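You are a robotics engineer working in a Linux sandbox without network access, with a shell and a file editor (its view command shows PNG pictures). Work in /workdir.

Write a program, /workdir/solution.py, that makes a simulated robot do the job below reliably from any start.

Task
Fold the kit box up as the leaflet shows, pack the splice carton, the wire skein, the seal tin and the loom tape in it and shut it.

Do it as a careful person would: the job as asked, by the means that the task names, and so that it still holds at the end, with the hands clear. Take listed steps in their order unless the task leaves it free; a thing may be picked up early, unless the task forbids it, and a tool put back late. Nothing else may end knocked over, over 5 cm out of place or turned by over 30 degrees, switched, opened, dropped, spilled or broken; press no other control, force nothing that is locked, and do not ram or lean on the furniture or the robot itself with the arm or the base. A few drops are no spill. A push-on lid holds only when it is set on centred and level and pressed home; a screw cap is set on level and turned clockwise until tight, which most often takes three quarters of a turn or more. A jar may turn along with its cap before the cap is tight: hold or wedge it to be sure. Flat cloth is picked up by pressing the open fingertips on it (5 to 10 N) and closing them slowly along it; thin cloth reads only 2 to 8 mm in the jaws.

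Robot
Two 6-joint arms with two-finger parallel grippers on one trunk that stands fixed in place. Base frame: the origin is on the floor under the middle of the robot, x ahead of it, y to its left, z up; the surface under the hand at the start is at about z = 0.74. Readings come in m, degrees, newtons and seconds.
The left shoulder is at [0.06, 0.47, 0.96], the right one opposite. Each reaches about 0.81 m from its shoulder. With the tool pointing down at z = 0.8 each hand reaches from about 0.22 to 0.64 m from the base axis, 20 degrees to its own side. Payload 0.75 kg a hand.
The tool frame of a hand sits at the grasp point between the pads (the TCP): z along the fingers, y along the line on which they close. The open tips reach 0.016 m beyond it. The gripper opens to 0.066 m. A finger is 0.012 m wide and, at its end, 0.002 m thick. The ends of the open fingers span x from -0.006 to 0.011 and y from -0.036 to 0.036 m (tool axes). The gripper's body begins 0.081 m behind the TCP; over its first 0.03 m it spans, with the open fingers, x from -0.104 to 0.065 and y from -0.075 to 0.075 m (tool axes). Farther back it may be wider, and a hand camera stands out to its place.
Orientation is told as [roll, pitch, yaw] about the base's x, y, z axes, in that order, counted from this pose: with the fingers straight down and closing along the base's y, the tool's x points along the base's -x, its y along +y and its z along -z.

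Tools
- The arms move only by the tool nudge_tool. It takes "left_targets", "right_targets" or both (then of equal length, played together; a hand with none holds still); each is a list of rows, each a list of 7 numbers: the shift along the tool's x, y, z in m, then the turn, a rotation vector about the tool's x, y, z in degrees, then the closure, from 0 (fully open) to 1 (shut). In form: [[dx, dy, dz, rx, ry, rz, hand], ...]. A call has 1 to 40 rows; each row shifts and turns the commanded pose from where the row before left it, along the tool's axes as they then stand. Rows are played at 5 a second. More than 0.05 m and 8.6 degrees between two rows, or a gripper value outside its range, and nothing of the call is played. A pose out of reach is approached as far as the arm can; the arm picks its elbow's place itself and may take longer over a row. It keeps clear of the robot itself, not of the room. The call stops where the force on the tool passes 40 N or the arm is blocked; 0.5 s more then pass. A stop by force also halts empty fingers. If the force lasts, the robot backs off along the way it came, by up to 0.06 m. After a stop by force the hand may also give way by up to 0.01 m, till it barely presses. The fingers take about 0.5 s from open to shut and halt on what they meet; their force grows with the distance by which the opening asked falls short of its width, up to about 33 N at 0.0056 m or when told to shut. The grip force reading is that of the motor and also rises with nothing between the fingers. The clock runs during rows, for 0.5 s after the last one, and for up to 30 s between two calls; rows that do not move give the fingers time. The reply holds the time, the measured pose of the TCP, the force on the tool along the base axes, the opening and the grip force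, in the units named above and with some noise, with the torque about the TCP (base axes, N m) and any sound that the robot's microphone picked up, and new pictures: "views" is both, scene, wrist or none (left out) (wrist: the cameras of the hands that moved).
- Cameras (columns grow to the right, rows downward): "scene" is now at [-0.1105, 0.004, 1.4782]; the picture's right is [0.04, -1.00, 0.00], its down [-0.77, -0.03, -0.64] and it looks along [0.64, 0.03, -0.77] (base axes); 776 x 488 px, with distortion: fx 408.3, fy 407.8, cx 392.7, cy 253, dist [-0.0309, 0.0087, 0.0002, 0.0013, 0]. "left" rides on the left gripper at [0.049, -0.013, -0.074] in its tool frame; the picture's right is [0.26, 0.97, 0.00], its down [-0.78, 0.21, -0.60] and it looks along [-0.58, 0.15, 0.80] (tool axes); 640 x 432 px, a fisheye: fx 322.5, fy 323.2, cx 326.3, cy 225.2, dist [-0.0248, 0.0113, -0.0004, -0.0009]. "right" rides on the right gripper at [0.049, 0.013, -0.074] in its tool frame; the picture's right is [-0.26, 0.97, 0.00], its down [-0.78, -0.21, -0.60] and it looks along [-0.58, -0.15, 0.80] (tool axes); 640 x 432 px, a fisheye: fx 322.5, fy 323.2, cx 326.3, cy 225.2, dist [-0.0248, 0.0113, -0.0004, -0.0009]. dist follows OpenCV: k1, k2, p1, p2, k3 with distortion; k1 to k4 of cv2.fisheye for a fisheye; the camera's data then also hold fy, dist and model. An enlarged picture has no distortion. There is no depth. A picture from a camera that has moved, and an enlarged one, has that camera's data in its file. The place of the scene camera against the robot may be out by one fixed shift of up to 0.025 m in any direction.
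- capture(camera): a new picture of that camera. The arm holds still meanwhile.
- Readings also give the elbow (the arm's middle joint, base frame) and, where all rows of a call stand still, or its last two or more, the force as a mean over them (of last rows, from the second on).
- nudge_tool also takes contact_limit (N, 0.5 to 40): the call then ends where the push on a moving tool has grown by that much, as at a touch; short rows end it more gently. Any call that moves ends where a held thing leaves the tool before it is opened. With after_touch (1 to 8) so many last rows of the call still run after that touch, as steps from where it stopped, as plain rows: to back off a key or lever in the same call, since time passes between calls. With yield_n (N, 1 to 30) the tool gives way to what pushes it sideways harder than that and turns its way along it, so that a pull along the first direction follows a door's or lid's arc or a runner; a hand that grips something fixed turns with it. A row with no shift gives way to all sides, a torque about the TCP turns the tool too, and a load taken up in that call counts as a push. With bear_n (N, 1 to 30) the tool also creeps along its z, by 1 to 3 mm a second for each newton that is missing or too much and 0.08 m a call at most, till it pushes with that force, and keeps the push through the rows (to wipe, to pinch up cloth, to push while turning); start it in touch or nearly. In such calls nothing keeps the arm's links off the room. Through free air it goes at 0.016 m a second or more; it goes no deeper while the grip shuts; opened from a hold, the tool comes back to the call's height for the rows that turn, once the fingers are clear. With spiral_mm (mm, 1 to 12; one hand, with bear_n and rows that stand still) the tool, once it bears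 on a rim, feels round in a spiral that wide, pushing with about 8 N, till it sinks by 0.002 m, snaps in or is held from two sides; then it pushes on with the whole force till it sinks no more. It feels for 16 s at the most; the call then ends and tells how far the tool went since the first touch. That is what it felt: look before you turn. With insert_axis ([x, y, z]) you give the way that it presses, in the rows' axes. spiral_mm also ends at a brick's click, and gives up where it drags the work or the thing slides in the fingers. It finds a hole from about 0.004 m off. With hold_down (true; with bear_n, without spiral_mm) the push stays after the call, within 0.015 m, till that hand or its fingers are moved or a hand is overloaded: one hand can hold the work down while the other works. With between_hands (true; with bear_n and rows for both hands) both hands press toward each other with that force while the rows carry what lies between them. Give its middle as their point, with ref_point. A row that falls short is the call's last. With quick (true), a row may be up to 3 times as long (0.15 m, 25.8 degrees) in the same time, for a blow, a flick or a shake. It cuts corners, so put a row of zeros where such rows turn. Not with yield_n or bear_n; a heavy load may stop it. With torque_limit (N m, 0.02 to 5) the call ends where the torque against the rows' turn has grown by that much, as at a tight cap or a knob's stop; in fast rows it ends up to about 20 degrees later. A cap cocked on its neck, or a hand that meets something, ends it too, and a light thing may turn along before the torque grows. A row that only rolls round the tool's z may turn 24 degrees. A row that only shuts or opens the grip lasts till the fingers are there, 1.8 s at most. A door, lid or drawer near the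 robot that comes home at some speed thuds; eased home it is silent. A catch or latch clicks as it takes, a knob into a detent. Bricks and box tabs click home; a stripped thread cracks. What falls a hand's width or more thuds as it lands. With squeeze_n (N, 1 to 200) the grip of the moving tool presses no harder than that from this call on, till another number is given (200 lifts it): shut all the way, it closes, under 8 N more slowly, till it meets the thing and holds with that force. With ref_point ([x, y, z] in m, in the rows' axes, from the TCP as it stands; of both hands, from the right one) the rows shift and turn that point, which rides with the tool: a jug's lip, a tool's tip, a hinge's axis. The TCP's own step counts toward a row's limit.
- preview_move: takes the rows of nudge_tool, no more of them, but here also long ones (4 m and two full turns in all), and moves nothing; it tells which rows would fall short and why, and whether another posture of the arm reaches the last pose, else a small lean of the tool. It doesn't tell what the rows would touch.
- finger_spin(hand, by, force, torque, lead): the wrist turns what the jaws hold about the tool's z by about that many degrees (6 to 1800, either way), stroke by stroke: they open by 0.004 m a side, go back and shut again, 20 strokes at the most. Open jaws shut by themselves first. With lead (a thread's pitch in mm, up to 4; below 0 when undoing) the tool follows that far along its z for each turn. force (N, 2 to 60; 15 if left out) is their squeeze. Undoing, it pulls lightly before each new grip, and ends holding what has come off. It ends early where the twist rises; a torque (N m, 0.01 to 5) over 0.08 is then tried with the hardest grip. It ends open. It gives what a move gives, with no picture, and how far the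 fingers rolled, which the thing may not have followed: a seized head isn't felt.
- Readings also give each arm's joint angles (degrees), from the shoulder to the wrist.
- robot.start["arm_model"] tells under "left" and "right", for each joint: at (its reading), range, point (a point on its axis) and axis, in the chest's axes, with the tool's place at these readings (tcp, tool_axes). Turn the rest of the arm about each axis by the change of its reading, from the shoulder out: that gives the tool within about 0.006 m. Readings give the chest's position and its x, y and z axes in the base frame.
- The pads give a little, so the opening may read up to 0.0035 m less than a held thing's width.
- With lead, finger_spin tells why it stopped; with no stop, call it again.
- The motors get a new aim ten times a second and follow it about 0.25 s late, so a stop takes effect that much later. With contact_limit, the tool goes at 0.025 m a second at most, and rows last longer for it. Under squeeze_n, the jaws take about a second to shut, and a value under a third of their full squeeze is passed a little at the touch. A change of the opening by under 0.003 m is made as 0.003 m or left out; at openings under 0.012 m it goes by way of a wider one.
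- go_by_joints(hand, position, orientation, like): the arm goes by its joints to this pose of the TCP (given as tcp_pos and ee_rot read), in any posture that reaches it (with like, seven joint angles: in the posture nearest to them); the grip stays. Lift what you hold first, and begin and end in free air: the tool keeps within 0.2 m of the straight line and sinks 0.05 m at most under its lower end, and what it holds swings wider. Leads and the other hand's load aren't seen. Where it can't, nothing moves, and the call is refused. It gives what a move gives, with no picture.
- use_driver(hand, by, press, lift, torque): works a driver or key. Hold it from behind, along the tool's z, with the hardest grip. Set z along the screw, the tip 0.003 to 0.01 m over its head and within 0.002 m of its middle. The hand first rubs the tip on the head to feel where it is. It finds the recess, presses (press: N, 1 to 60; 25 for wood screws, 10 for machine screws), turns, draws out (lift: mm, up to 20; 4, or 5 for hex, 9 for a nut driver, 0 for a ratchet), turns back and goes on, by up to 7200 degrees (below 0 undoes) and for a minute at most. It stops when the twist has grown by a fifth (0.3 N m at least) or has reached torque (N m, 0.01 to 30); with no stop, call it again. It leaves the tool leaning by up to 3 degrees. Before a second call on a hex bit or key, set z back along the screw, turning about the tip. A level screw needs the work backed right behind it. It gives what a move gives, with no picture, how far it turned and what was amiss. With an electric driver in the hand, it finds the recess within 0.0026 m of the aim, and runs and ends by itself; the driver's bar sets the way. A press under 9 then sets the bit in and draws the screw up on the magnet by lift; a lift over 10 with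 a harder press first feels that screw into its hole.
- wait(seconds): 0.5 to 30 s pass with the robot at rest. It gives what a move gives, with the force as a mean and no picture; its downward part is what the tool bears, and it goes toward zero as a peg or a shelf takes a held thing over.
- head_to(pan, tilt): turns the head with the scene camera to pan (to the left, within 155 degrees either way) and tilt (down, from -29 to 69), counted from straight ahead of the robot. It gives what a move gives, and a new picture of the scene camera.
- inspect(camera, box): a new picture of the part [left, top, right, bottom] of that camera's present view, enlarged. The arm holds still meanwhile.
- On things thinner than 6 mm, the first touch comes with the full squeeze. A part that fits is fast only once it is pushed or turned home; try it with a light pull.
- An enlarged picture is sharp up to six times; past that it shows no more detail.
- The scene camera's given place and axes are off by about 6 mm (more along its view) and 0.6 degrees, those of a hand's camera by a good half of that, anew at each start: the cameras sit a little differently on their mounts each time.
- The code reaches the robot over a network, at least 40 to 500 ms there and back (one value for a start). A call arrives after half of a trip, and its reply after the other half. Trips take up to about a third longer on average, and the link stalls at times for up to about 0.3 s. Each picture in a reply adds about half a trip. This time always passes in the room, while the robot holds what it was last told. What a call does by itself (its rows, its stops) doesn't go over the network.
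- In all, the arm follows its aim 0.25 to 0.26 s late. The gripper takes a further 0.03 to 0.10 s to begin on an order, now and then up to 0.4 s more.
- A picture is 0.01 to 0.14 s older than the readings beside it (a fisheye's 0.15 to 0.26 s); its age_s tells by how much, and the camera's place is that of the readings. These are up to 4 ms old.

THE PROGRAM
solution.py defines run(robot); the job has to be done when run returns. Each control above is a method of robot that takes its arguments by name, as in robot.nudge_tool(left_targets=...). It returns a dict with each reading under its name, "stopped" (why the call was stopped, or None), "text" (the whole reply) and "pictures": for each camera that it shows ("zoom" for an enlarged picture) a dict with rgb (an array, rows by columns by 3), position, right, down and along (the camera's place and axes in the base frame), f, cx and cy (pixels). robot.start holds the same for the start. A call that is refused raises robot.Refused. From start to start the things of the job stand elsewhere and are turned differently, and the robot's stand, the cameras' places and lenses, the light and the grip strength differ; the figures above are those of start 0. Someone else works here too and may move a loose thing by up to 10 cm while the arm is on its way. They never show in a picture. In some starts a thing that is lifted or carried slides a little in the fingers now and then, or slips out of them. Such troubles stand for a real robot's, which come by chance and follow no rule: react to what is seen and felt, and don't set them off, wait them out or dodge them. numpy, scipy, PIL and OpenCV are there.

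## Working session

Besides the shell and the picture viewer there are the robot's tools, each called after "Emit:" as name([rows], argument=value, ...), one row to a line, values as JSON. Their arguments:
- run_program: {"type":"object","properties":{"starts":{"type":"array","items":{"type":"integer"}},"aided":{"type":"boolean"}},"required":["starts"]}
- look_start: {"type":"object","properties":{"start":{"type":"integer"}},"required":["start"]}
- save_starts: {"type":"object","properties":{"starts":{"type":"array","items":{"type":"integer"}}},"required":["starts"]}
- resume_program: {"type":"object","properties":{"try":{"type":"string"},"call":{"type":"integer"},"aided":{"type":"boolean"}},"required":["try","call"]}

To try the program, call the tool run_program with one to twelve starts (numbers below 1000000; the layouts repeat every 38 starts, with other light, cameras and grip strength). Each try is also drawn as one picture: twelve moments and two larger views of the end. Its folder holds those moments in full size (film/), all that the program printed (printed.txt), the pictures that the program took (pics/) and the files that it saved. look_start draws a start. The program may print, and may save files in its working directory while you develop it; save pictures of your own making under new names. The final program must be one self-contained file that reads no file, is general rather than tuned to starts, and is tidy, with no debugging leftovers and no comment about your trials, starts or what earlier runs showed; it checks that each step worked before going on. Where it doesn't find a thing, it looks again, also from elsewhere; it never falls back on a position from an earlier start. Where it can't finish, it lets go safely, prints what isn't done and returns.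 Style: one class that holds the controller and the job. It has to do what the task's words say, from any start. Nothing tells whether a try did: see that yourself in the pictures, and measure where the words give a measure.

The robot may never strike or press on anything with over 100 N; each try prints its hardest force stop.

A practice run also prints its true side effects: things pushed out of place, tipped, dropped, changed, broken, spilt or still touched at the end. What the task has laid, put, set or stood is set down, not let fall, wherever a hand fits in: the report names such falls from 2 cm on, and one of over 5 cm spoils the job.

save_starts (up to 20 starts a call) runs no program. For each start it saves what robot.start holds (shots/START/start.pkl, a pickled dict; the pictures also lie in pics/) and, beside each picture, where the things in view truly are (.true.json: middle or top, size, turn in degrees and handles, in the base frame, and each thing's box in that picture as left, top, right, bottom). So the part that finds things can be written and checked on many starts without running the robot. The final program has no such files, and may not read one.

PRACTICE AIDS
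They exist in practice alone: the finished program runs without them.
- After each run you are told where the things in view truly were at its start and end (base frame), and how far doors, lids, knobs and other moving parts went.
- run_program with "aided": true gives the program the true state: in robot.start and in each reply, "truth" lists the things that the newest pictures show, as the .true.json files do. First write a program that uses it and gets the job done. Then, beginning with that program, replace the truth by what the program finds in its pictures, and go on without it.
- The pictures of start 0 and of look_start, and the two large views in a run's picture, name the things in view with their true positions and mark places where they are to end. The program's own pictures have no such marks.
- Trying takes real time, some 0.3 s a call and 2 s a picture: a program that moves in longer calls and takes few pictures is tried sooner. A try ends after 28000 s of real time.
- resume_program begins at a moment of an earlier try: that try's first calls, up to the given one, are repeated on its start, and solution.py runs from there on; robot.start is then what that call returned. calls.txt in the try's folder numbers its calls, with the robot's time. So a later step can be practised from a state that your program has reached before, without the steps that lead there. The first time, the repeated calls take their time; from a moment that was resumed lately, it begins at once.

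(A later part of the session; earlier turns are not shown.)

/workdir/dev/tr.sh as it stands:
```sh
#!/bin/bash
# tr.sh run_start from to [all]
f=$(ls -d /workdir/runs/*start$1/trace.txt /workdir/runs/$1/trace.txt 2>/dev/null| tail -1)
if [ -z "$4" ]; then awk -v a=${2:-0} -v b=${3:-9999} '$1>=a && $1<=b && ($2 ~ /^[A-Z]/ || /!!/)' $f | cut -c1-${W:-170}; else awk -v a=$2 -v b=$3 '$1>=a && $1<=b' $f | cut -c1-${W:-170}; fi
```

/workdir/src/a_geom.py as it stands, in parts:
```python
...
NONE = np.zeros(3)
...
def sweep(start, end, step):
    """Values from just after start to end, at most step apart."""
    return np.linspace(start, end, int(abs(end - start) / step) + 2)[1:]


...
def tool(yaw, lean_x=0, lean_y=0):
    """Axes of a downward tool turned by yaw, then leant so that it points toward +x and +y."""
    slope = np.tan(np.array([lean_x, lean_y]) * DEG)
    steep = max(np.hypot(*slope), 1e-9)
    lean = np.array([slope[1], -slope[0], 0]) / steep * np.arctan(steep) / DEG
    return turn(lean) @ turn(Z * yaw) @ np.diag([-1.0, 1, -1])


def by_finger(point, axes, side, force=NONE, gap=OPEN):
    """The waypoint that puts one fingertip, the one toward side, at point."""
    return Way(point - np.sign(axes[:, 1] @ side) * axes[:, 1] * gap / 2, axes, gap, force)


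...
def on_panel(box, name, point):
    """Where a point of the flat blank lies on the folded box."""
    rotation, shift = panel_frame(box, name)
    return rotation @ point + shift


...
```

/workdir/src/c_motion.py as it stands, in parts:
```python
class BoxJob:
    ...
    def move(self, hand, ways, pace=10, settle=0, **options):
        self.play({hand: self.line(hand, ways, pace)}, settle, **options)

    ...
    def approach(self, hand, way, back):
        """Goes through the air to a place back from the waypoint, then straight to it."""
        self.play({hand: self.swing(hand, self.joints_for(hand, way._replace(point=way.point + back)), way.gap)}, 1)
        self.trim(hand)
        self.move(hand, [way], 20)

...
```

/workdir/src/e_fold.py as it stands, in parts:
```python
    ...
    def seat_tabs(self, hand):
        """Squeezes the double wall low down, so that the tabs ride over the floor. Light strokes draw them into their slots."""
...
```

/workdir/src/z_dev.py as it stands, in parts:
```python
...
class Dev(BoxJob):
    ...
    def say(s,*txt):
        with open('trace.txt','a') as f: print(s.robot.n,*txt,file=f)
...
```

```bash
cd /workdir && W=190 dev/tr.sh 093_start6 85 135 a; echo ......; W=190 dev/tr.sh 093_start6 205 292 a
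```

```text
85 LOOK 0.004 X=430(+0) Y=-44(+2) YA=-1(+0) fS=-2(-2) ffE=16(-2)
85 DO lever_side far side far front ear
86   approac r 119,-163,52 e1,0,1 F-4,-1,1 g39.9 | 
87   approac r 118,-153,23 e-1,0,1 F-3,-1,1 g39.9 | 
88   lever_s r 117,-113,20 e-2,-1,2 F-6,-2,2 g1.9 | ffE=45
89   lever_s r 92,-112,35 e-1,0,1 F6,0,-3 g1.8 | fS=51
90   lever_s r 106,-113,30 e-2,-1,0 F-2,-1,0 g29.8 | ffE=30 fS=25
91   withdra r 98,-152,72 e0,1,0 F3,1,-2 g29.8 | ffE=23
92   park r -5,-370,240 e-5,0,-1 F2,0,-1 g29.8 | 
93 LOOK 0.004 X=430(+0) Y=-44(+2) YA=-1(+0) fS=20(-5) ffE=16(-7)
93 DO push_over far side
94   approac r 121,-71,87 e-1,0,0 F-5,-2,0 g55.8 | 
95   approac r 121,-70,7 e0,0,-1 F-4,-2,1 g55.8 | 
96   push_ov r 99,-69,23 e-1,1,0 F8,2,-3 g56.4 | fS=41
97   push_ov r 90,-89,34 e1,-2,2 F10,4,-3 g56.5 | fS=64 X=426 YA=-3
98   push_ov r 82,-96,39 e1,1,6 F7,2,1 g56.1 | ffE=-1 fS=93
99   push_ov r 66,-95,32 e-1,0,4 F7,1,3 g56.3 | fS=115
100   push_ov r 52,-95,23 e1,-2,4 F6,1,4 g56.3 | fS=135
101   push_ov r 53,-94,21 e3,-3,5 F1,-3,12 g56.1 | ffE=-3 fS=137 fbE=-4
103   push_ov r 87,-97,35 e-3,-1,1 F-3,-2,1 g55.9 | ffE=-6 fS=88 fbE=-1
104   withdra r 89,-99,105 e-1,-2,1 F1,0,-2 g55.8 | ffE=-2 fS=82
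105   park r -1,-372,241 e-3,-2,-1 F4,0,1 g55.8 | 
106 LOOK 0.003 X=426(+0) Y=-46(+2) YA=-3(+0) fS=86(+4) ffE=-2(+0)
107   withdra l -11,26,101 e0,1,-2 F0,0,-2 g0.0 | 
107 STEP raising the near side t=200
108   park l -32,469,238 e-2,1,-3 F0,-1,-1 g0.0 | 
109 LOOK 0.004 X=426(+0) Y=-46(+2) YA=-3(+0) nS=0 nfE=0(+0)
110   approac r -5,-167,104 e-5,-2,-1 F-2,-2,0 g0.0 | 
110 trim right [ 0.4 -0.6  1.2 -0.5 -0.4  0.4]
111   approac r 3,-164,17 e3,1,2 F0,0,2 g0.0 | 
112   hold r 1,-165,2 e1,0,-1 F0,1,16 g0.0 | 
113   approac l 29,208,105 e-1,-2,0 F-3,2,0 g0.0 | 
114   approac l 30,206,16 e0,-4,1 F1,-1,1 g0.0 | 
115   hold l 30,207,3 e0,-3,0 F0,-3,14 g0.0 | 
116   centre_ r -7,-162,2 e-7,3,-1 F-7,-3,16 g0.0 l 26,208,3 e-4,-2,0 F-7,4,17 g0.0 | X=473 Y=-51 YA=-0
117   withdra l 30,209,83 e0,-1,0 F0,-1,0 g0.0 | 
118   withdra r 0,-168,82 e0,-3,-1 F0,1,-1 g0.0 | X=475
119   park l -50,475,239 e-2,2,-1 F3,0,1 g0.0 r -46,-366,239 e0,-2,-2 F3,1,0 g0.0 | 
120 LOOK 0.003 X=475(+0) Y=-49(+3) YA=0(+0) nS=-2 nfE=1(+1)
121   approac l 14,26,104 e-1,1,-1 F-4,3,0 g0.0 | 
122   approac l 15,26,15 e0,1,0 F-3,3,0 g0.0 | 
123   hold l 16,24,5 e1,-1,2 F5,-4,17 g0.0 | 
124 LOOK 0.003 X=476(+0) Y=-50(+3) YA=0(+0) nS=-2(-2) nfE=0(+0)
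124 DO scoop_ear near front ear
125   approac r -99,-129,92 e0,0,2 F-2,-1,0 g65.8 | 
126   approac r -98,-128,23 e2,1,2 F0,1,2 g65.8 | 
127   touch_d r -98,-129,8 e1,0,1 F0,0,0 g65.8 | 
128   touch_d r -97,-127,7 e2,2,3 F0,-1,6 g65.8 | 
129   touch_d r -97,-127,7 e2,2,6 F-4,-2,12 g65.8 | 
130   slide_t r -107,-119,8 e-2,-1,1 F-1,-6,-1 g66.0 | 
131   scoop_e r -114,-89,54 e-7,8,0 F0,-1,-1 g65.8 | nfE=4 Y=-50
132   scoop_e r -105,-116,27 e3,1,2 F0,0,1 g65.8 | 
133   withdra r -105,-138,66 e2,-2,1 F1,-1,-3 g65.8 | 
134   park r -53,-366,239 e-1,-1,-2 F0,0,-2 g65.8 | 
135 LOOK 0.003 X=476(+0) Y=-47(+3) YA=-1(+0) nS=-2(-2) nfE=3(-1)
135 DO scoop_ear near front ear
......
205   park r -8,-360,239 e-3,3,-3 F0,0,-3 g0.0 | 
206 LOOK 0.003 X=433(-0) Y=-51(+2) YA=-1(+0) fS=77 nS=79 ffE=-0(+2) nfE=-4(+1) fbE=85 nbE=96 fW=-0(-0) wT=-4(-4) iW=4(+4)
207   approac l 0,57,103 e0,2,-2 F-2,4,0 g0.0 | 
207 trim left [ 0.  -0.1  0.3  0.3  0.   0. ]
208   approac l 1,53,16 e1,-2,1 F1,0,1 g0.0 | 
209   hold l 1,54,5 e1,-1,2 F2,-4,18 g0.0 | 
210 LOOK 0.003 X=433(-0) Y=-51(+2) YA=-1(+0) ffE=-2 nfE=-4(+0) fS=77(+4) nS=79(-1)
210 DO push_ear far front ear
211   approac r 120,-137,103 e-2,1,-1 F-4,-3,0 g0.0 | 
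212   approac r 122,-136,25 e0,2,1 F1,0,0 g0.0 | 
213   push_ea r 77,-135,34 e-3,5,1 F6,2,-1 g0.0 | ffE=38 fS=82
214   push_ea r 67,-56,38 e2,-1,1 F-4,-4,0 g0.0 | ffE=152
216   push_ea r 62,-127,37 e1,0,-1 F-2,-1,2 g0.0 | ffE=86 fS=78
217   withdra r 61,-128,117 e1,-1,-2 F1,0,-2 g0.0 | 
218   park r -7,-364,239 e-1,0,-2 F3,0,0 g0.0 | 
219 LOOK 0.003 X=432(-0) Y=-50(+2) YA=-1(+0) ffE=87(+1) nfE=-3 fS=82(+3) nS=79(-1)
219 DO push_ear near front ear
220   approac r -121,-139,103 e1,-1,-2 F-1,-2,1 g0.0 | 
221   approac r -122,-136,27 e0,1,2 F0,1,1 g0.0 | 
222   push_ea r -78,-141,34 e1,0,1 F-3,-2,0 g0.0 | nfE=30 nS=83
223   push_ea r -68,-52,35 e-4,3,-1 F-1,-2,1 g0.0 | nfE=156
225   push_ea r -58,-126,37 e1,1,0 F1,2,-1 g0.0 | nfE=88
226   withdra r -59,-127,116 e0,0,-1 F0,-1,-1 g0.0 | 
227   park r -8,-364,238 e-2,0,-4 F0,0,-2 g0.0 | 
228 LOOK 0.003 X=432(-0) Y=-50(+2) YA=-0(+0) ffE=86(+1) nfE=90(+2) fS=82(+3) nS=80(-1)
229 LOOK 0.003 X=433(-0) Y=-50(+2) YA=-0(+0) fW=-0(-0) wT=-4 iW=4 fS=82(+3) nS=80(-1)
229 DO scoop_front
230   approac r 8,-169,89 e-1,4,-1 F-3,-1,0 g66.0 | 
230 trim right [ 0.6  0.2 -0.2 -0.3 -0.1  0.9]
231   approac r 9,-173,21 e0,1,1 F0,1,1 g66.0 | 
232   touch_d r 9,-173,7 e-1,0,1 F0,0,2 g66.0 | 
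233   touch_d r 9,-173,6 e-1,0,3 F-2,-2,7 g66.0 | 
234   touch_d r 9,-173,6 e-1,0,6 F-4,-3,15 g66.0 | 
235   slide_t r -2,-164,6 e-5,0,0 F1,-5,-1 g66.0 | X=432
236   scoop_f r -3,-163,11 e-1,1,1 F3,-5,-2 g66.0 | fW=2 Y=-51
237   scoop_f r -5,-163,27 e-2,0,2 F-2,-10,1 g66.0 | iW=4 wT=4 fW=5
238   scoop_f r -12,-163,31 e-1,-1,2 F-4,-10,2 g66.0 | iW=5 wT=6
239   scoop_f r -12,-158,45 e-1,-1,2 F0,-7,-2 g66.0 | iW=9 wT=10 fW=10
240   scoop_f r -15,-107,90 e-4,3,1 F-4,-4,0 g66.0 | fW=55
241   scoop_f r -9,-159,46 e2,-1,2 F0,0,2 g66.0 | iW=1 wT=1 fW=24
242   withdra r -8,-185,86 e2,-3,2 F1,1,-2 g66.0 | 
243   park r -7,-365,242 e0,0,1 F3,0,1 g66.0 | 
244 LOOK 0.002 X=432(+1) Y=-48(+2) YA=-1(+0) fW=22(-2) wT=3(+2) iW=2 fS=82(+4) nS=56(-25)
244 DO roll_front
245   approac r -1,-221,49 e-1,0,2 F0,0,1 g22.3 | 
245 trim right [-0.  -0.2 -0.1 -0.2  0.8  0.2]
246   approac r 0,-212,18 e0,0,1 F-2,-1,0 g22.3 | 
247   roll_fr r 1,-89,68 e1,-3,2 F-1,-3,5 g45.1 | iW=13 wT=23 fW=93 ffE=106 nfE=114 nS=81
248   roll_fr r 2,-83,39 e2,-2,5 F-6,-6,16 g50.8 | wT=46 iW=43 nfE=106 fS=82
249   roll_fr r 8,-76,42 e0,0,0 F0,0,3 g41.8 !!['stopped in row 7 (right hand): the force on the tool passed its limit at 46 N (the readings are from after the stop); the commanded pose is n
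249 TROUBLE a move was cut short (stopped in row 7 (right hand): the force on the tool passed its limit at 46 N (the readings are from after the stop); the commanded pose is now the measured
250 PIC | 
251   let_go l 6,55,9 e4,0,4 F2,-2,1 g21.9 | wT=46 iW=48 fW=91 ffE=97 nfE=97
252   withdra l -8,78,99 e0,1,-1 F0,0,-2 g22.1 | nfE=96
253   let_go r 8,-76,43 e1,0,1 F2,0,1 g63.1 | wT=44 iW=40 ffE=95 Y=-44
254   withdra r 4,-107,131 e-3,-3,-3 F-1,0,-2 g63.1 | iW=25 wT=26 fW=51 ffE=86 nfE=88 Y=-37
255   park l -18,471,237 e-1,0,-3 F0,1,-1 g22.1 r -8,-371,238 e-4,-5,-4 F1,0,-2 g63.1 | 
255 STEP rolling the front wall over its ears t=489
256 LOOK 0.003 X=430(-2) Y=-34(+3) YA=-0(-0) fS=82 nS=84 ffE=87(+2) nfE=88(+0) fbE=86 nbE=97 fW=54(+3) wT=44(+18) iW=-1(-26)
257   approac r -2,-40,104 e-2,0,-1 F-3,-4,0 g0.0 | 
258   approac r 0,-39,16 e0,1,1 F1,0,0 g0.0 | 
259   hold r -1,-39,3 e-1,1,0 F1,0,14 g0.0 | 
260   approac l 27,208,105 e-3,-2,0 F-2,2,1 g0.0 | 
260 trim left [-0.2 -0.5  0.9 -0.5 -0.7  0.3]
261   approac l 30,208,15 e0,-2,1 F0,0,1 g0.0 | 
262   hold l 30,208,3 e0,-2,0 F4,-3,14 g0.0 | 
263   centre_ r -6,-36,2 e-6,4,0 F4,6,4 g0.0 l 33,220,3 e3,10,0 F-5,7,17 g0.0 | Y=-43
264   withdra l 30,208,81 e0,-2,-2 F0,1,-2 g0.0 | 
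265   withdra r 1,-43,82 e1,-3,-1 F1,0,-1 g0.0 | 
266   park l -8,477,240 e1,4,0 F3,-1,0 g0.0 r -10,-367,240 e-3,-3,-1 F3,0,1 g0.0 | 
267 LOOK 0.002 X=431(-1) Y=-42(+2) YA=-1(+0) fS=84 nS=83 ffE=87(+2) nfE=89(+1) fbE=85 nbE=96 fW=52(+1) wT=46(+20) iW=2(-23)
268   approac l 1,55,103 e1,0,-1 F-3,2,0 g0.0 | 
269   approac l 1,55,15 e1,0,1 F0,-1,0 g0.0 | 
270   hold l 0,55,5 e0,0,2 F0,0,23 g0.0 | Y=-45
271 LOOK 0.002 X=433(-0) Y=-43(+2) YA=-1(+0) fW=50(-1) wT=43(+17) iW=8 fS=84(+2) nS=82(-1)
271 DO roll_front
272   approac r -4,-166,93 e-4,1,0 F-2,0,1 g65.5 | 
272 trim right [ 0.2 -0.5  1.   0.9 -0.6 -0.1]
273   approac r -1,-158,53 e-1,-1,0 F-2,-1,1 g65.5 | 
274   roll_fr r 4,-85,32 e4,-4,-1 F2,0,7 g50.3 | wT=45 fW=91 iW=61 ffE=95 nfE=95
276   roll_fr r 1,-80,19 e1,0,1 F2,2,5 g40.8 | iW=88 fW=88 ffE=89 nfE=89 nS=85 fS=85
278   roll_fr r -1,-83,12 e-1,2,2 F-1,0,3 g28.3 | iW=105 wT=48 nS=86 fS=86
278 DO seat_tabs
279   seat_ta r -1,-92,11 e-1,1,1 F2,2,-7 g8.1 | fW=91 iW=121 wT=58
280   seat_ta r -4,-92,36 e-4,1,0 F0,1,-5 g9.0 | wT=50 iW=124
281   seat_ta r -3,-91,36 e-3,2,0 F1,1,0 g10.3 | iW=120
282   seat_ta r -2,-92,16 e-2,1,2 F0,1,-5 g10.3 | wT=56
283   seat_ta r -3,-91,37 e-3,2,1 F0,3,-5 g14.3 | wT=44 iW=116
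284   seat_ta r -3,-91,37 e-3,2,1 F2,3,1 g12.7 | iW=118
285   seat_ta r -3,-92,14 e-3,1,0 F-6,-3,-6 g8.7 | iW=121 wT=58
286   seat_ta r -2,-90,35 e-2,3,-1 F0,2,0 g15.6 | wT=44 iW=114
287   seat_ta r -3,-91,36 e-3,2,0 F2,3,-1 g11.4 | iW=122
288   seat_ta r -2,-92,14 e-2,1,0 F-4,-3,-6 g8.5 | wT=58 X=434
289   seat_ta r -1,-89,17 e0,0,0 F0,-1,1 g27.8 !!['stopped in row 1 (left hand): the force on the tool passed its limit at 40 N (the readings are from after the stop); the commanded pose is 
289 TROUBLE a move was cut short (stopped in row 1 (left hand): the force on the tool passed its limit at 40 N (the readings are from after the stop); the commanded pose is now the measured 
290 PIC | X=433
291   let_go l 3,56,9 e2,0,2 F2,-1,0 g21.9 | 
292   withdra l -13,80,100 e-3,1,-2 F0,0,-4 g22.1 | 
```

```bash
cd /workdir && grep -n "DO roll_front" runs/093_start8/trace.txt | head -3;  for s in 8 23 11 17 30; do echo == $s; n=$(grep -m1 "DO roll_front" runs/093_start$s/trace.txt | cut -d' ' -f1); W=170 dev/tr.sh 093_start$s $((n)) $((n+8)) a; done
```

```text
233:203 DO roll_front
262:230 DO roll_front
293:258 DO roll_front
== 8
203 LOOK 0.003 X=405(-5) Y=-48(-0) YA=-2(+1) fW=23(-1) wT=2 iW=3 fS=80(+3) nS=82(-1)
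203 DO roll_front
204   approac r 0,-222,48 e0,0,0 F0,-1,2 g23.4 | 
205   approac r 1,-212,18 e1,0,1 F-2,0,1 g23.4 | 
206   roll_fr r 1,-87,67 e1,-2,1 F-2,-2,4 g45.0 | iW=13 wT=28 fW=93 ffE=104 nfE=117
207   roll_fr r 1,-79,37 e1,1,3 F-2,-2,12 g51.3 | wT=51 iW=41 ffE=107 nfE=103 fS=84
209   roll_fr r 2,-80,18 e2,0,1 F2,0,4 g41.1 | iW=81 fW=90 ffE=92 nfE=92 nS=86 fS=85
210   roll_fr r 2,-85,12 e2,0,2 F-2,-2,4 g28.8 | iW=101 ffE=89 nfE=90
210 DO seat_tabs
211   seat_ta r 2,-94,11 e2,-1,1 F3,2,-6 g8.1 | iW=121 wT=59 nS=88 fS=88
== 23
187 LOOK 0.004 X=417(+5) Y=-44(+7) YA=-1(+1) fW=24(-0) wT=-1 iW=4 fS=80(+3) nS=81(-1)
187 DO roll_front
188   approac r -1,-225,46 e-1,-4,-3 F0,1,1 g23.9 | 
188 trim right [-0.3 -0.   0.9  0.5 -0.9 -0.9]
189   approac r 0,-210,20 e0,1,1 F-1,-1,1 g23.9 | 
190   roll_fr r 0,-86,68 e0,-1,2 F-1,-1,5 g45.9 | iW=14 wT=28 fW=93 ffE=103 nfE=111
191   roll_fr r 0,-78,33 e0,2,-1 F-1,0,6 g50.6 | wT=84 fW=89 ffE=105 nfE=100 nS=89 fS=90
193   roll_fr r 1,-81,17 e1,-1,0 F1,1,3 g42.1 | fW=88 iW=44 wT=89 ffE=89 nfE=89
194   roll_fr r 1,-84,12 e1,1,2 F-2,-1,4 g26.5 | iW=59 wT=96 Y=-50
194 DO seat_tabs
195   seat_ta r 1,-92,13 e1,1,3 F2,3,0 g8.3 | iW=108 fW=90 wT=72 X=413
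== 11
335 LOOK 0.005 X=388(-0) Y=51(+1) YA=-1(+0) fW=23(-2) wT=-1 iW=5 fS=82(+2) nS=83(-1)
335 DO roll_front
336   approac l 1,-220,48 e1,1,0 F1,0,1 g22.8 | 
337   approac l -1,-210,18 e-1,2,0 F-2,2,0 g22.8 | 
338   roll_fr l 0,-87,67 e0,-1,1 F1,2,3 g45.0 | iW=13 wT=30 fW=92 ffE=100 nfE=110
339   roll_fr l 0,-81,32 e0,0,-2 F0,0,6 g50.4 | wT=85 iW=15 fW=88 nfE=94 nS=89 fS=89
340   roll_fr l 2,-80,21 e2,0,3 F-1,3,4 g41.7 | fW=89 iW=32 wT=94 ffE=91 nfE=90
342   roll_fr l 2,-85,12 e2,0,2 F-1,1,3 g27.3 | iW=57 wT=97 ffE=90 nS=90
342 DO seat_tabs
343   seat_ta l 2,-90,13 e2,3,3 F1,-2,-2 g15.9 | iW=92 wT=77
== 17
216 LOOK 0.004 X=418(-0) Y=-49(-1) YA=2(+0) fW=21(-4) wT=3 iW=2 fS=84(+4) nS=82(-2)
216 DO roll_front
217   approac r -1,-219,44 e-1,3,-1 F0,0,0 g20.8 | 
217 trim right [ 0.4  0.1  0.2  0.3 -0.6  0.3]
218   approac r 1,-212,16 e1,-1,1 F-2,0,1 g20.8 | 
219   roll_fr r 0,-88,68 e0,-2,2 F-1,-2,4 g46.4 | iW=13 wT=29 fW=92 ffE=96 nfE=104
220   roll_fr r 1,-79,36 e1,1,2 F2,2,6 g51.2 | wT=72 iW=22 fW=89 nfE=96 fS=86 nS=86
221   roll_fr r 1,-81,22 e1,0,4 F0,1,6 g42.4 | wT=98 fW=88 iW=28 ffE=90 nfE=90 fS=90 nS=90
223   roll_fr r 1,-84,13 e1,1,3 F-1,-1,5 g27.6 | iW=56
223 DO seat_tabs
224   seat_ta r 0,-93,14 e0,0,4 F1,1,-3 g8.0 | iW=109 fW=90 wT=72 fS=88
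== 30
199 LOOK 0.003 X=392(-1) Y=-47(+4) YA=0(+0) fW=24(-1) wT=-1 iW=4 fS=80(+2) nS=82(-2)
199 DO roll_front
200   approac r 0,-220,50 e0,1,1 F0,0,2 g24.0 | 
201   approac r 0,-212,20 e0,-1,1 F-2,-1,2 g24.0 | 
202   roll_fr r 1,-87,68 e1,-1,2 F0,-3,4 g46.0 | iW=13 wT=29 fW=92 ffE=100 nfE=112 Y=-51
203   roll_fr r 0,-80,35 e0,0,1 F0,1,7 g50.8 | wT=69 iW=25 fW=91 ffE=105 nfE=100 nS=86 fS=87
204   roll_fr r 1,-81,19 e1,-1,1 F-2,0,3 g40.5 | fW=88 iW=37 wT=93 ffE=90 nfE=90 nS=90 fS=90
205   roll_fr r 1,-85,11 e1,0,1 F-1,-1,3 g27.2 | iW=57 wT=97
205 DO seat_tabs
206   seat_ta r 1,-93,13 e1,0,3 F1,1,-2 g8.3 | iW=109 fW=90 wT=72 X=393
207   seat_ta r 1,-95,36 e1,-2,0 F1,1,-1 g15.2 | wT=70
```

```bash
cd /workdir && for d in runs/09[0-3]_start*; do echo == $d; for side in far near; do n=$(grep -m1 "DO push_over $side" $d/trace.txt | cut -d' ' -f1); [ -n "$n" ] && awk -v a=$n -v b=$((n+13)) '$1>=a && $1<=b' $d/trace.txt | awk '/LOOK/{print "   " $4,$5,$6,$7} /push_ov|withdra/{s=$0; sub(/.*\|/,"",s); printf "%s %s;", $6, s}' | cut -c1-330; done; done
```

```text
== runs/090_start20
== runs/091_start7
== runs/092_start23
   X=418(+4) Y=-49(+6) YA=-1(+1) fS=22(-3)
 81 DO push_over far side;F6,0,-4  fS=40;F7,3,-2  fS=76;F8,2,2  ffE=0 fS=99;F7,1,3  fS=126;F4,1,10  ffE=-3 fS=137 fbE=-3;F3,-1,16  ffE=-18 fS=143 fbE=-16;F-3,-2,1  ffE=-6 fS=93 fbE=-14;F1,0,-2  fS=87;   X=418(+5) Y=-50(+7) YA=-1(+1) fS=88(+1)
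   X=418(+4) Y=-48(+6) YA=-1(+1) nS=25(-1)
 119 DO push_over near side;F-5,-2,-2  nS=40;F-5,-1,0  nS=75;F-5,0,4  nfE=3 nS=101;F-5,0,3  nfE=1 nS=124;F-8,-5,15  nfE=-9 nS=140 nbE=-9;F-9,-6,17  nfE=-23 nS=145 nbE=-22;F1,2,-2  nfE=-13 nS=94 nbE=-18;F1,0,0  nS=87;   X=419(+4) Y=-48(+6) YA=-1(+1) nS=86(-1)
== runs/092_start31
   X=426(+2) Y=-46(+3) YA=-2(+0) fS=23(-3)
 104 DO push_over far side;F7,3,-2  fS=44;F7,2,-2  fS=76;F8,3,1  ffE=1 fS=100;F6,1,2  fS=126;F4,1,9  ffE=-2 fS=136 fbE=-2;F2,-2,16  ffE=-15 fS=142 fbE=-14;F-3,-3,1  ffE=-8 fS=95;F0,0,-1  fS=87;   X=425(+2) Y=-46(+3) YA=-2(+0) fS=88(+2)
   X=426(+2) Y=-46(+3) YA=-3(+0) nS=26(+0)
 143 DO push_over near side;F-4,0,-3  nS=42;F-4,0,-1  nS=75;F-6,0,3  nfE=2 nS=98;F-6,0,3  nS=120;F-8,-5,13  nfE=-6 nS=139 nbE=-6;F-8,-7,15  nfE=-23 nS=145 nbE=-22;F2,2,-1  nfE=-9 nS=91 nbE=-15;F0,-1,-3  nS=87;   X=427(+2) Y=-45(+2) YA=-3(+0) nS=86(-0)
== runs/092_start6
   X=430(-0) Y=-45(+2) YA=-1(-0) fS=22(-3)
 118 DO push_over far side;F7,2,-2  fS=43;F4,1,-2  ffE=34 fS=74 X=429;F8,2,2  ffE=1 fS=95;F6,2,2  fS=122;F7,1,6  fS=135;F10,3,4  ffE=-3 fS=136 fbE=-3;F-4,-2,1  ffE=-5 fS=91 fbE=-1;F0,1,-2  ffE=7 fS=81;   X=428(-0) Y=-46(+2) YA=-2(+0) fS=84(+3)
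   X=474(-0) Y=-47(+2) YA=-1(+0) nS=25(-1)
 179 DO push_over near side;F-5,-1,-2  nS=44;F-4,0,-1  nS=77;F-7,-2,3  nfE=3 nS=99;F-6,-1,4  nfE=1 nS=123;F-9,-5,12  nfE=-7 nS=139 nbE=-7;F-10,-8,13  nfE=-22 nS=144 nbE=-20;F2,2,1  nfE=-4 nS=94 nbE=-13;F0,0,-1  nS=86;   X=474(-1) Y=-46(+2) YA=-1(+0) nS=86(-1)
== runs/092_start7
   X=410(-3) Y=46(+2) YA=-2(+0) fS=22(-4)
 82 DO push_over far side;F8,-4,-3  fS=42;F6,-1,0  fS=72 X=411;F7,-2,2  ffE=2 fS=93;F6,-2,3  fS=118;F5,-2,8  ffE=-0 fS=135;F4,1,11  ffE=-5 fS=138 fbE=-6;F-4,3,0  ffE=-4 fS=89 fbE=-2;F0,-1,-2  fS=83;   X=408(-3) Y=47(+2) YA=-1(+0) fS=86(+2)
   X=410(-3) Y=44(+2) YA=0(+0) nS=23(-2)
 130 DO push_over near side;F-3,0,-4  nS=42;F-5,0,-1  nS=74;F-6,1,2  nfE=2 nS=99;F-5,-1,5  nS=122;F-9,6,14  nfE=-8 nS=140 nbE=-8;F-10,8,15  nfE=-26 nS=146 nbE=-24;F3,-1,0  nfE=-14 nS=94 nbE=-20;F0,0,-2  nS=88;   X=410(-3) Y=44(+3) YA=0(+0) nS=88(-0)
== runs/093_start11
   X=389(-0) Y=53(+1) YA=-3(+0) fS=22(-4)
 217 DO push_over far side;F7,-3,-3  fS=39;F8,-3,-1  fS=65 X=387;F7,-3,3  ffE=-1 fS=89;F6,-2,5  fS=109;F3,-1,6  fS=131;F4,0,13  ffE=-3 fS=137 fbE=-3;F-4,2,0  ffE=-7 fS=86 fbE=-2;F0,0,-2  ffE=-3 fS=83;   X=386(-0) Y=54(+1) YA=-2(+0) fS=86(+3)
   X=388(+0) Y=52(+1) YA=-1(+0) nS=23(-2)
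 256 DO push_over near side;F-4,0,-2  nS=42;F-5,2,0  nS=76;F-7,1,2  nfE=3 nS=100;F-5,0,3  nfE=2 nS=121;F-8,6,14  nfE=-8 nS=140 nbE=-8;F-10,8,16  nfE=-26 nS=146 nbE=-25;F2,-2,-1  nfE=-15 nS=95 nbE=-19;F0,0,-2  nS=88;   X=388(-0) Y=51(+1) YA=-1(+0) nS=87(-1)
== runs/093_start17
   X=416(-1) Y=-50(-2) YA=2(+0) fS=20(-6)
 98 DO push_over far side;F7,3,-2  fS=42;F8,3,-1  fS=70 X=416;F7,3,3  ffE=-2 fS=93;F5,2,3  fS=119;F4,0,5  fS=134;F6,-1,8  fS=136 fbE=-3;F-3,-2,1  ffE=-8 fS=91 fbE=-1;F0,1,-1  ffE=0 fS=81;   X=415(-1) Y=-50(-1) YA=1(+0) fS=85(+4)
   X=416(-1) Y=-50(-1) YA=1(+0) nS=25(+0)
 137 DO push_over near side;F-5,-1,-2  nS=43;F-4,1,-5  nS=79;F-6,0,1  nfE=1 nS=101 X=417;F-6,0,4  nS=122;F-8,-6,15  nfE=-9 nS=140 nbE=-9;F-10,-6,15  nfE=-26 nS=146 nbE=-25;F2,1,-2  nfE=-18 nS=95 nbE=-22;F0,0,-1  nS=88;   X=416(-1) Y=-50(-1) YA=2(+0) nS=87(-1)
== runs/093_start23
   X=418(+4) Y=-46(+7) YA=0(+1) fS=22(-4)
 70 DO push_over far side;F7,2,-2  fS=42;F6,1,-3  fS=72 X=412;F8,1,2  ffE=-3 fS=95 Y=-54;F5,1,4  fS=117;F5,2,6  ffE=-1 fS=135;F9,2,5  ffE=-3 fbE=-3;F-2,-1,2  ffE=-7 fS=90 fbE=-1;F0,1,-2  ffE=2 fS=81;   X=416(+4) Y=-47(+7) YA=-0(+1) fS=82(+2)
   X=415(+4) Y=-46(+6) YA=-1(+1) nS=24(-2)
 109 DO push_over near side;F-3,1,-3  nS=42;F-5,0,-3  nS=74;F-6,-1,5  nfE=3 nS=100;F-6,-2,4  nfE=2 nS=120;F-6,-2,12  nfE=-4 nS=137 nbE=-4;F-9,-5,16  nfE=-20 nS=144 nbE=-19;F2,2,-1  nfE=-10 nS=92 nbE=-16;F1,1,-2  nS=87;   X=416(+4) Y=-45(+6) YA=-1(+1) nS=86(-1)
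== runs/093_start30
   X=398(-1) Y=-43(+4) YA=2(+0) fS=23(-3)
 70 DO push_over far side;F6,2,-3  fS=38;F6,2,-2  fS=68 X=398;F8,3,4  ffE=1 fS=90;F6,2,5  ffE=-1 fS=116;F5,1,8  fS=135;F7,0,9  ffE=-4 fS=137 fbE=-4;F-3,-2,1  ffE=-6 fS=87 fbE=-1;F0,0,-1  ffE=-0 fS=82;   X=396(-1) Y=-44(+4) YA=1(-0) fS=84(+2)
   X=398(-1) Y=-45(+5) YA=1(+0) nS=25(-0)
 109 DO push_over near side;F-5,-1,-3  nS=43;F-4,0,-2  nS=79;F-6,0,1  nfE=3 nS=100;F-5,-1,4  nS=122;F-8,-6,13  nfE=-7 nS=140 nbE=-8;F-10,-7,15  nfE=-24 nS=146 nbE=-23;F2,2,-1  nfE=-11 nS=94 nbE=-16;F0,-1,-1  nS=87;   X=399(-1) Y=-44(+4) YA=2(+0) nS=86(-1)
== runs/093_start6
   X=430(+0) Y=-44(+2) YA=-1(+0) fS=20(-5)
 93 DO push_over far side;F8,2,-3  fS=41;F10,4,-3  fS=64 X=426 YA=-3;F7,2,1  ffE=-1 fS=93;F7,1,3  fS=115;F6,1,4  fS=135;F1,-3,12  ffE=-3 fS=137 fbE=-4;F-3,-2,1  ffE=-6 fS=88 fbE=-1;F1,0,-2  ffE=-2 fS=82;   X=426(+0) Y=-46(+2) YA=-3(+0) fS=86(+4)
   X=477(-0) Y=-46(+2) YA=-1(+0) nS=25(-1)
 154 DO push_over near side;F-6,-1,-1  nS=41;F-4,-1,-3  nS=78;F-7,-1,1  nfE=3 nS=99;F-6,0,3  nfE=1 nS=124;F-9,-6,12  nfE=-7 nS=139 nbE=-7;F-10,-8,13  nfE=-23 nS=145 nbE=-21;F3,2,-1  nfE=-4 nS=92 nbE=-13 X=478;F0,0,-2  nS=86;   X=477(-0) Y=-46(+3) YA=-1(+0) nS=86(-1)
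== runs/093_start8
   X=406(-5) Y=-51(-0) YA=-1(+1) fS=23(-2)
 85 DO push_over far side;F8,2,-4  fS=42;F4,0,-1  fS=70 X=409;F8,1,4  ffE=0 fS=91;F6,1,5  fS=116;F5,2,9  fS=135;F6,1,7  ffE=-4 fS=137 fbE=-4;F-4,-1,2  ffE=-6 fS=89 fbE=-1;F2,0,-2  ffE=3 fS=81;   X=404(-5) Y=-52(-1) YA=-2(+0) fS=83(+2)
   X=404(-5) Y=-50(-0) YA=-2(+1) nS=24(-0)
 124 DO push_over near side;F-3,1,-3  nS=42;F-4,2,0  nS=77;F-5,0,0  nfE=-0 nS=98;F-5,1,4  nfE=1 nS=120;F-8,-6,14  nfE=-8 nS=140 nbE=-8;F-10,-6,16  nfE=-24 nS=146 nbE=-23;F1,2,-2  nfE=-11 nS=92 nbE=-17;F0,1,-2  nS=87;   X=405(-5) Y=-50(-1) YA=-1(+1) nS=86(-1)
```

```bash
cd /workdir && cat dev/mk2.py; cat dev/exp.py | head -60; cat dev/ed.py
```

```text
import sys,pickle,glob,os
L=[]
for run,call in zip(sys.argv[1::2],sys.argv[2::2]):
    f=open(glob.glob(f'/workdir/runs/{run}/states.pkl')[0],'rb'); S={}
    while f.peek(1): S.update(pickle.load(f))
    L.append(S[int(call)])
st=pickle.dumps(L).hex() if L else ''
src=''.join(open(f).read() for f in sorted(glob.glob('/workdir/src/[a-x]_*.py')))
open('/workdir/solution.py','w').write(src+f'\nSTATE="{st}"\n'+open('/workdir/src/z_dev.py').read()+sys.stdin.read())
import runpy; runpy.run_path('/workdir/solution.py'); print('built')
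def run(robot):
    j=Dev(robot); h=j.front
    with suppress(RuntimeError): j.roll_front(h); j.seat_tabs(h); j.press_wall(h)
    def tour():
        j.park(h)
        for p,a in (((0,-90,120),tool(0)),((-40,-350,60),tool(90)),((150,-300,60),tool(0))): j.approach(h,Way(np.array(p,float),a,50),30*Z)
        j.park(h)
    tour()
    print(j.robot.preview_move(**{h+'_targets':[[0,0,0,0,0,0,0]]})['text'])
    tip,axes,_=forward(j.arm[h],j.aim[h].sent)
    pos=(tip-axes@TIP)/1000; rot=Rotation.from_matrix(axes@tool(0).T).as_euler('xyz',degrees=True)
    print(list(pos),rot,j.reading[h+'_tcp_pos'],j.reading[h+'_ee_rot'],j.reading['time_s'])
    j.hear(j.robot.go_by_joints(hand=h,position=list(pos),orientation=list(rot),like=j.reading[h+'_joint angles']))
    print('\n'.join(l for l in j.reading['text'].split('\n') if not l.startswith(j.rear)))
    tour()
def sub(f,*pairs):
    import glob
    f=glob.glob(f'/workdir/src/{f}_*')[0] if len(f)==1 else f; s=open(f).read()
    for a,b in zip(pairs[::2],pairs[1::2]):
        assert s.count(a)==1,(f,a,s.count(a)); s=s.replace(a,b)
    open(f,'w').write(s)
def redef(text):
    """Replaces the function or method that text defines."""
    import glob,re
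    text=text.strip('\n')+'\n'; head=re.match(r'( *)def \w+\(',text)
    for f in sorted(glob.glob('/workdir/src/[a-x]_*')):
        s=open(f).read(); m=re.search('^'+re.escape(head[0])+r'.*\n(?:\n*'+head[1]+r' +.*\n)*',s,re.M)
        if m: open(f,'w').write(s[:m.start()]+text+s[m.end():]); return
    raise SystemExit('no '+head[0])
```

```bash
cd /workdir && cat > dev/exp.py <<'EOF'
def run(robot):
    j=Dev(robot); h=hand=j.front; self=j
    def raising(fold, force, back=0):
        end = on_panel({'front wall': fold, 'wall top': 0, 'inner wall': 0}, 'inner wall', -196 * Y - 2 * Z)
        return leading(end[1] - back, end[2] - np.interp(fold, (50, 80), (16, 10)), 25, min(fold, 46), force * Y)
    def leading(y, z, lean, gap, force=NONE):
        return by_finger(y * Y + z * Z, tool(0, 0, lean), Y, force, gap)
    rest = self.box['front wall']
    self.approach(hand, raising(rest, 0, 12), 30 * Z - 10 * Y)
    self.move(hand, [raising(rest, 0), *(raising(fold, 1) for fold in sweep(rest, 90, 8)), leading(-82, 89, 30, 46, 2 * Y), leading(-67, 79, 35, 50, Y - Z)])
    for y,z,f in ((-57,68,2),(-53,61,2),(-58,59,3),(-64,57,3),(-63,52,4),(-62,47,4),(-60,40,4)):
        self.say('TO',y,z); self.move(hand,[leading(y,z,35,50,-f*Z)],6)
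    self.move(hand, [leading(-57, 33, 32, 50, -4 * Z)],4)
    self.move(hand, [leading(-61, 26, 24, 42, -3 * Z)], 4, settle=2)
    self.move(hand, [leading(-70, 18, 15, 30, -2 * Z), leading(-71, 10, 0, 28, -2 * Z)], 5)
    j.seat_tabs(h)
EOF
python3 dev/mk2.py 093_start8 203 093_start6 244 < dev/exp.py
```

```text
built
```

Emit:
resume_program(try="runs/093_start8", call=203, aided=true)

```text
start 8: the program ran to its end; ended at 482 s after 22 calls; force stops 0; side effects: rk box is still touched; picture: runs/094_start8/film.png
truly, at the start (base frame, m): kit box middle [0.501, -0.039, 0.741], turned 1.0 degrees; splice carton middle [0.649, -0.238, 0.75], turned 176.0 degrees; kit box inside top [0.501, -0.037, 0.743], turned 1.0 degrees; wire skein middle [0.598, 0.382, 0.749], turned -158.0 degrees; seal tin middle [0.538, -0.469, 0.749], turned 56.0 degrees; loom tape middle [0.491, -0.349, 0.749], turned -8.0 degrees; kit box inner wall middle [0.504, -0.214, 0.741], turned to 0.0 degrees (shut 90.0, open 0.0); kit box left front ear middle [0.388, -0.163, 0.741], turned to -0.0 degrees (shut 90.0, open 0.0); kit box wall top middle [0.504, -0.187, 0.741], turned to -0.0 degrees (shut 90.0, open 0.0); kit box front wall middle [0.503, -0.16, 0.741], turned to -0.0 degrees (shut 90.0, open 0.0); kit box left back ear middle [0.384, 0.079, 0.741], turned to 0.0 degrees (shut 90.0, open 0.0); kit box right front ear middle [0.619, -0.159, 0.741], turned to -0.0 degrees (shut 90.0, open 0.0); kit box left side middle [0.385, -0.041, 0.741], turned to 0.0 degrees (shut 90.0, open 0.0); kit box left lid wing middle [0.391, 0.199, 0.741], turned to 0.0 degrees (shut 90.0, open 0.0); kit box back wall middle [0.499, 0.082, 0.741], turned to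 -0.0 degrees (shut 90.0, open 0.0); kit box right side middle [0.617, -0.037, 0.741], turned to 0.0 degrees (shut 90.0, open 0.0)
truly, at the end (base frame, m): kit box middle [0.411, -0.048, 0.741], turned -2.0 degrees; splice carton middle [0.625, -0.408, 0.75], turned 151.0 degrees; kit box inside top [0.411, -0.047, 0.743], turned -2.0 degrees; wire skein middle [0.649, 0.425, 0.749], turned -89.0 degrees; seal tin middle [0.538, -0.469, 0.749], turned 56.0 degrees; loom tape middle [0.489, -0.399, 0.749], turned -14.0 degrees; kit box wall top middle [0.407, -0.142, 0.79], turned to 79.3 degrees (shut 90.0, open 0.0); kit box back wall middle [0.415, 0.072, 0.741], turned to 0.0 degrees (shut 90.0, open 0.0); kit box left back ear middle [0.349, 0.047, 0.766], turned to 90.4 degrees (shut 90.0, open 0.0); kit box right back ear middle [0.479, 0.044, 0.766], turned to 86.4 degrees (shut 90.0, open 0.0); kit box inner wall middle [0.407, -0.138, 0.767], turned to 99.7 degrees (shut 90.0, open 0.0); kit box front wall middle [0.407, -0.145, 0.766], turned to 89.5 degrees (shut 90.0, open 0.0); kit box right front ear middle [0.47, -0.144, 0.766], turned to 89.6 degrees (shut 90.0, open 0.0); kit box left front ear middle [0.344, -0.139, 0.766], turned to 89.6 degrees (shut 90.0, open 0.0); kit box left side middle [0.319, -0.045, 0.766], turned to 88.8 degrees (shut 90.0, open 0.0); kit box right side middle [0.503, -0.052, 0.766], turned to 88.8 degrees (shut 90.0, open 0.0)
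truly, parts that move: kit box inner wall turns from 90 (shut) to 0 (open) degrees: 0 at the start, 0 to 110.3 on the way, 99.7 at the end; kit box left front ear turns from 90 (shut) to 0 (open) degrees: -0 at the start, -36.3 to 156 on the way, 89.6 at the end; kit box wall top turns from 90 (shut) to 0 (open) degrees: -0 at the start, -0.1 to 96.4 on the way, 79.3 at the end; kit box front wall turns from 90 (shut) to 0 (open) degrees: -0 at the start, -0 to 92.7 on the way, 89.5 at the end; kit box left back ear turns from 90 (shut) to 0 (open) degrees: 0 at the start, -35.9 to 159.6 on the way, 90.4 at the end; kit box right front ear turns from 90 (shut) to 0 (open) degrees: -0 at the start, -6.9 to 151.4 on the way, 89.6 at the end; kit box left side turns from 90 (shut) to 0 (open) degrees: 0 at the start, 0 to 148.6 on the way, 88.8 at the end; kit box left lid wing turns from 90 (shut) to 0 (open) degrees: 0 at the start, 0 to 0 on the way, 0 at the end
```

Emit:
resume_program(try="runs/093_start6", call=244, aided=true)

```text
start 6: the program ran to its end; ended at 511 s after 25 calls; force stops 0; side effects: rk box is still touched; picture: runs/095_start6/film.png
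truly, at the start (base frame, m): kit box middle [0.506, 0.009, 0.741], turned -12.0 degrees; splice carton middle [0.518, -0.403, 0.75], turned -83.0 degrees; kit box inside top [0.507, 0.011, 0.743], turned -12.0 degrees; wire skein middle [0.414, 0.434, 0.749], turned 155.0 degrees; seal tin middle [0.506, -0.29, 0.749], turned 58.0 degrees; loom tape middle [0.426, -0.368, 0.749], turned -85.0 degrees; kit box left side middle [0.394, 0.034, 0.741], turned to 0.0 degrees (shut 90.0, open 0.0); kit box inner wall middle [0.469, -0.162, 0.741], turned to 0.0 degrees (shut 90.0, open 0.0); kit box left front ear middle [0.367, -0.085, 0.741], turned to -0.0 degrees (shut 90.0, open 0.0); kit box left back ear middle [0.42, 0.152, 0.741], turned to 0.0 degrees (shut 90.0, open 0.0); kit box wall top middle [0.475, -0.135, 0.741], turned to -0.0 degrees (shut 90.0, open 0.0); kit box front wall middle [0.481, -0.109, 0.741], turned to -0.0 degrees (shut 90.0, open 0.0); kit box back wall middle [0.532, 0.127, 0.741], turned to -0.0 degrees (shut 90.0, open 0.0); kit box right front ear middle [0.593, -0.135, 0.741], turned to -0.0 degrees (shut 90.0, open 0.0); kit box left lid wing middle [0.455, 0.266, 0.741], turned to 0.0 degrees (shut 90.0, open 0.0); kit box right side middle [0.619, -0.016, 0.741], turned to 0.0 degrees (shut 90.0, open 0.0)
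truly, at the end (base frame, m): kit box middle [0.432, -0.051, 0.741], turned -1.0 degrees; splice carton middle [0.518, -0.403, 0.75], turned -83.0 degrees; kit box inside top [0.432, -0.049, 0.743], turned -1.0 degrees; wire skein middle [0.663, 0.434, 0.749], turned 168.0 degrees; seal tin middle [0.612, -0.401, 0.749], turned 46.0 degrees; loom tape middle [0.424, -0.402, 0.749], turned -90.0 degrees; kit box inner wall middle [0.431, -0.153, 0.794], turned to 59.1 degrees (shut 90.0, open 0.0); kit box back wall middle [0.434, 0.07, 0.742], turned to 0.0 degrees (shut 90.0, open 0.0); kit box wall top middle [0.43, -0.176, 0.783], turned to 49.2 degrees (shut 90.0, open 0.0); kit box left back ear middle [0.368, 0.043, 0.767], turned to 92.1 degrees (shut 90.0, open 0.0); kit box right back ear middle [0.502, 0.044, 0.769], turned to 85.3 degrees (shut 90.0, open 0.0); kit box front wall middle [0.431, -0.162, 0.761], turned to 51.8 degrees (shut 90.0, open 0.0); kit box right front ear middle [0.497, -0.147, 0.769], turned to 85.8 degrees (shut 90.0, open 0.0); kit box left front ear middle [0.367, -0.144, 0.767], turned to 88.0 degrees (shut 90.0, open 0.0); kit box left side middle [0.339, -0.049, 0.766], turned to 86.8 degrees (shut 90.0, open 0.0); kit box right side middle [0.527, -0.052, 0.765], turned to 82.1 degrees (shut 90.0, open 0.0)
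truly, parts that move: kit box left side turns from 90 (shut) to 0 (open) degrees: 0 at the start, 0 to 147 on the way, 86.8 at the end; kit box inner wall turns from 90 (shut) to 0 (open) degrees: 0 at the start, 0 to 108.4 on the way, 59.1 at the end; kit box left front ear turns from 90 (shut) to 0 (open) degrees: -0 at the start, -30.3 to 156.4 on the way, 88 at the end; kit box left back ear turns from 90 (shut) to 0 (open) degrees: 0 at the start, -29 to 163.1 on the way, 92.1 at the end; kit box wall top turns from 90 (shut) to 0 (open) degrees: -0 at the start, -0.2 to 96.7 on the way, 49.2 at the end; kit box front wall turns from 90 (shut) to 0 (open) degrees: -0 at the start, -0 to 93.1 on the way, 51.8 at the end; kit box back wall turns from 90 (shut) to 0 (open) degrees: -0 at the start, -0 to -0 on the way, 0 at the end; kit box right front ear turns from 90 (shut) to 0 (open) degrees: -0 at the start, -12.1 to 152.1 on the way, 85.8 at the end
```

```bash
cd /workdir; W=150 dev/tr.sh 8 200 300 a; W=150 dev/tr.sh 6 240 300 a
```

```text
204   approac r 0,-222,48 e0,-1,0 F0,0,2 g23.4 | 
205   approac r 1,-212,18 e1,-1,1 F-1,0,1 g23.4 | 
206   run r 1,-88,67 e1,0,2 F0,-1,5 g50.1 | iW=14 wT=29 fW=93 ffE=101 nfE=112
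206 TO -57 68
207   run r 1,-79,55 e1,-2,1 F-2,-2,6 g50.4 | wT=48 ffE=105
207 TO -53 61
208   run r 1,-76,48 e1,-3,2 F-5,-6,8 g50.7 | wT=58 ffE=107 fS=81
208 TO -58 59
209   run r 1,-77,47 e1,2,2 F0,2,7 g51.0 | wT=61 nfE=106
209 TO -64 57
210   run r 1,-82,46 e1,2,3 F2,3,5 g51.0 | wT=69 fW=85 ffE=101 nfE=99
210 TO -63 52
211   run r 0,-83,39 e0,1,1 F1,1,6 g51.3 | wT=80 fW=83 nS=86 fS=86
211 TO -62 47
212   run r 0,-83,33 e0,0,1 F-1,-1,6 g50.7 | wT=89 nfE=97 nS=89 fS=90
212 TO -60 40
213   run r 2,-78,29 e2,2,3 F-2,-2,9 g51.0 | wT=92 fW=86 ffE=102 nfE=99 nS=91 fS=92
214   run r 3,-78,28 e3,0,8 F-6,-6,18 g51.3 | wT=90 iW=17
216   run r 0,-82,16 e0,-2,-2 F1,0,3 g42.6 | iW=46 wT=88 ffE=89 nfE=89 nS=89 fS=89
218   run r 0,-85,11 e0,0,1 F-2,-1,3 g27.6 | iW=59 fW=89 wT=96
218 DO seat_tabs
219   seat_ta r 0,-91,11 e0,2,1 F2,1,-3 g15.6 | iW=96 wT=75
220   seat_ta r 0,-95,11 e0,-2,1 F1,1,1 g8.4 | iW=109 wT=71
221   seat_ta r 1,-94,37 e1,-1,1 F1,0,-3 g15.3 | wT=70
222   seat_ta r 2,-95,38 e2,-2,2 F1,0,-1 g8.7 | iW=110 fW=90
223   seat_ta r 4,-94,22 e4,-1,8 F-3,-4,0 g8.7 !!['heard: click, click'] | wT=80 iW=101
224   seat_ta r 4,-92,24 e4,1,10 F0,0,0 g27.9 | 
225   withdra r 0,-96,84 e0,-3,0 F1,0,-2 g27.9 | 
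245   approac r 1,-221,49 e1,0,2 F0,1,2 g22.3 | 
246   approac r 0,-212,19 e0,-1,2 F-1,-1,1 g22.3 | 
247   run r 0,-89,67 e0,-1,3 F0,-1,4 g49.6 | iW=14 wT=25 fW=93 ffE=104 nfE=111
247 TO -57 68
248   run r 0,-80,55 e0,-3,2 F-4,-3,5 g49.9 | wT=46 nfE=113 nS=81
248 TO -53 61
249   run r 0,-77,48 e0,-4,1 F-2,-3,6 g49.9 | wT=57 ffE=108 fS=81
249 TO -58 59
250   run r 0,-77,47 e0,1,2 F1,1,7 g50.4 | wT=59 nfE=108
250 TO -64 57
251   run r 0,-82,46 e0,2,3 F2,3,3 g50.3 | iW=12
251 TO -63 52
252   run r 0,-82,42 e0,2,4 F2,0,9 g50.7 | wT=66 iW=14 nS=84 fS=84
252 TO -62 47
253   run r 0,-82,36 e0,1,3 F-1,1,7 g50.5 | wT=78 fW=91 nS=88 fS=88
253 TO -60 40
254   run r 0,-81,33 e0,0,7 F-6,-6,16 g50.5 | wT=81 nS=89 fS=90
255   run r 3,-78,27 e3,0,7 F-4,-3,14 g50.5 | iW=26 ffE=105 nfE=104 nS=92 fS=92
256   run r 3,-78,26 e3,2,8 F-1,0,11 g42.4 | wT=75 iW=45 ffE=101 nfE=92 nS=88
257   run r 0,-84,12 e0,1,2 F-4,0,4 g26.2 | iW=59 fW=89 wT=97 ffE=90 nfE=90 nS=90 fS=90
257 DO seat_tabs
258   seat_ta r 0,-92,14 e0,1,4 F3,5,-4 g8.3 | iW=108 wT=72 nS=88 fS=88
259   seat_ta r -3,-91,38 e-3,2,2 F2,5,-1 g16.1 | wT=68 iW=88
260   seat_ta r -3,-91,39 e-3,2,3 F0,2,0 g13.7 | iW=92
261   seat_ta r -1,-90,21 e-1,3,7 F-4,0,-3 g14.4 | iW=95 wT=75
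262   seat_ta r -1,-91,40 e-1,2,4 F0,1,1 g15.4 | wT=66 iW=88
263   seat_ta r -1,-91,40 e-1,2,4 F-1,1,0 g13.7 | iW=92
264   seat_ta r -1,-90,19 e-1,3,5 F0,2,1 g14.5 | iW=95 wT=75
265   seat_ta r -1,-90,39 e-1,3,3 F1,4,0 g16.1 | wT=67 iW=85
266   seat_ta r -1,-91,40 e-1,2,4 F2,3,1 g14.5 | iW=88
267   seat_ta r 1,-90,20 e1,3,6 F-2,0,4 g14.5 | iW=94 wT=76
268   seat_ta r 3,-89,21 e3,4,7 F-1,2,-1 g27.8 | iW=86 wT=72
269   withdra r 1,-96,84 e1,-3,0 F0,1,-1 g27.4 | iW=59 wT=49 fW=52 ffE=86 nfE=88 nS=87 fS=82
```

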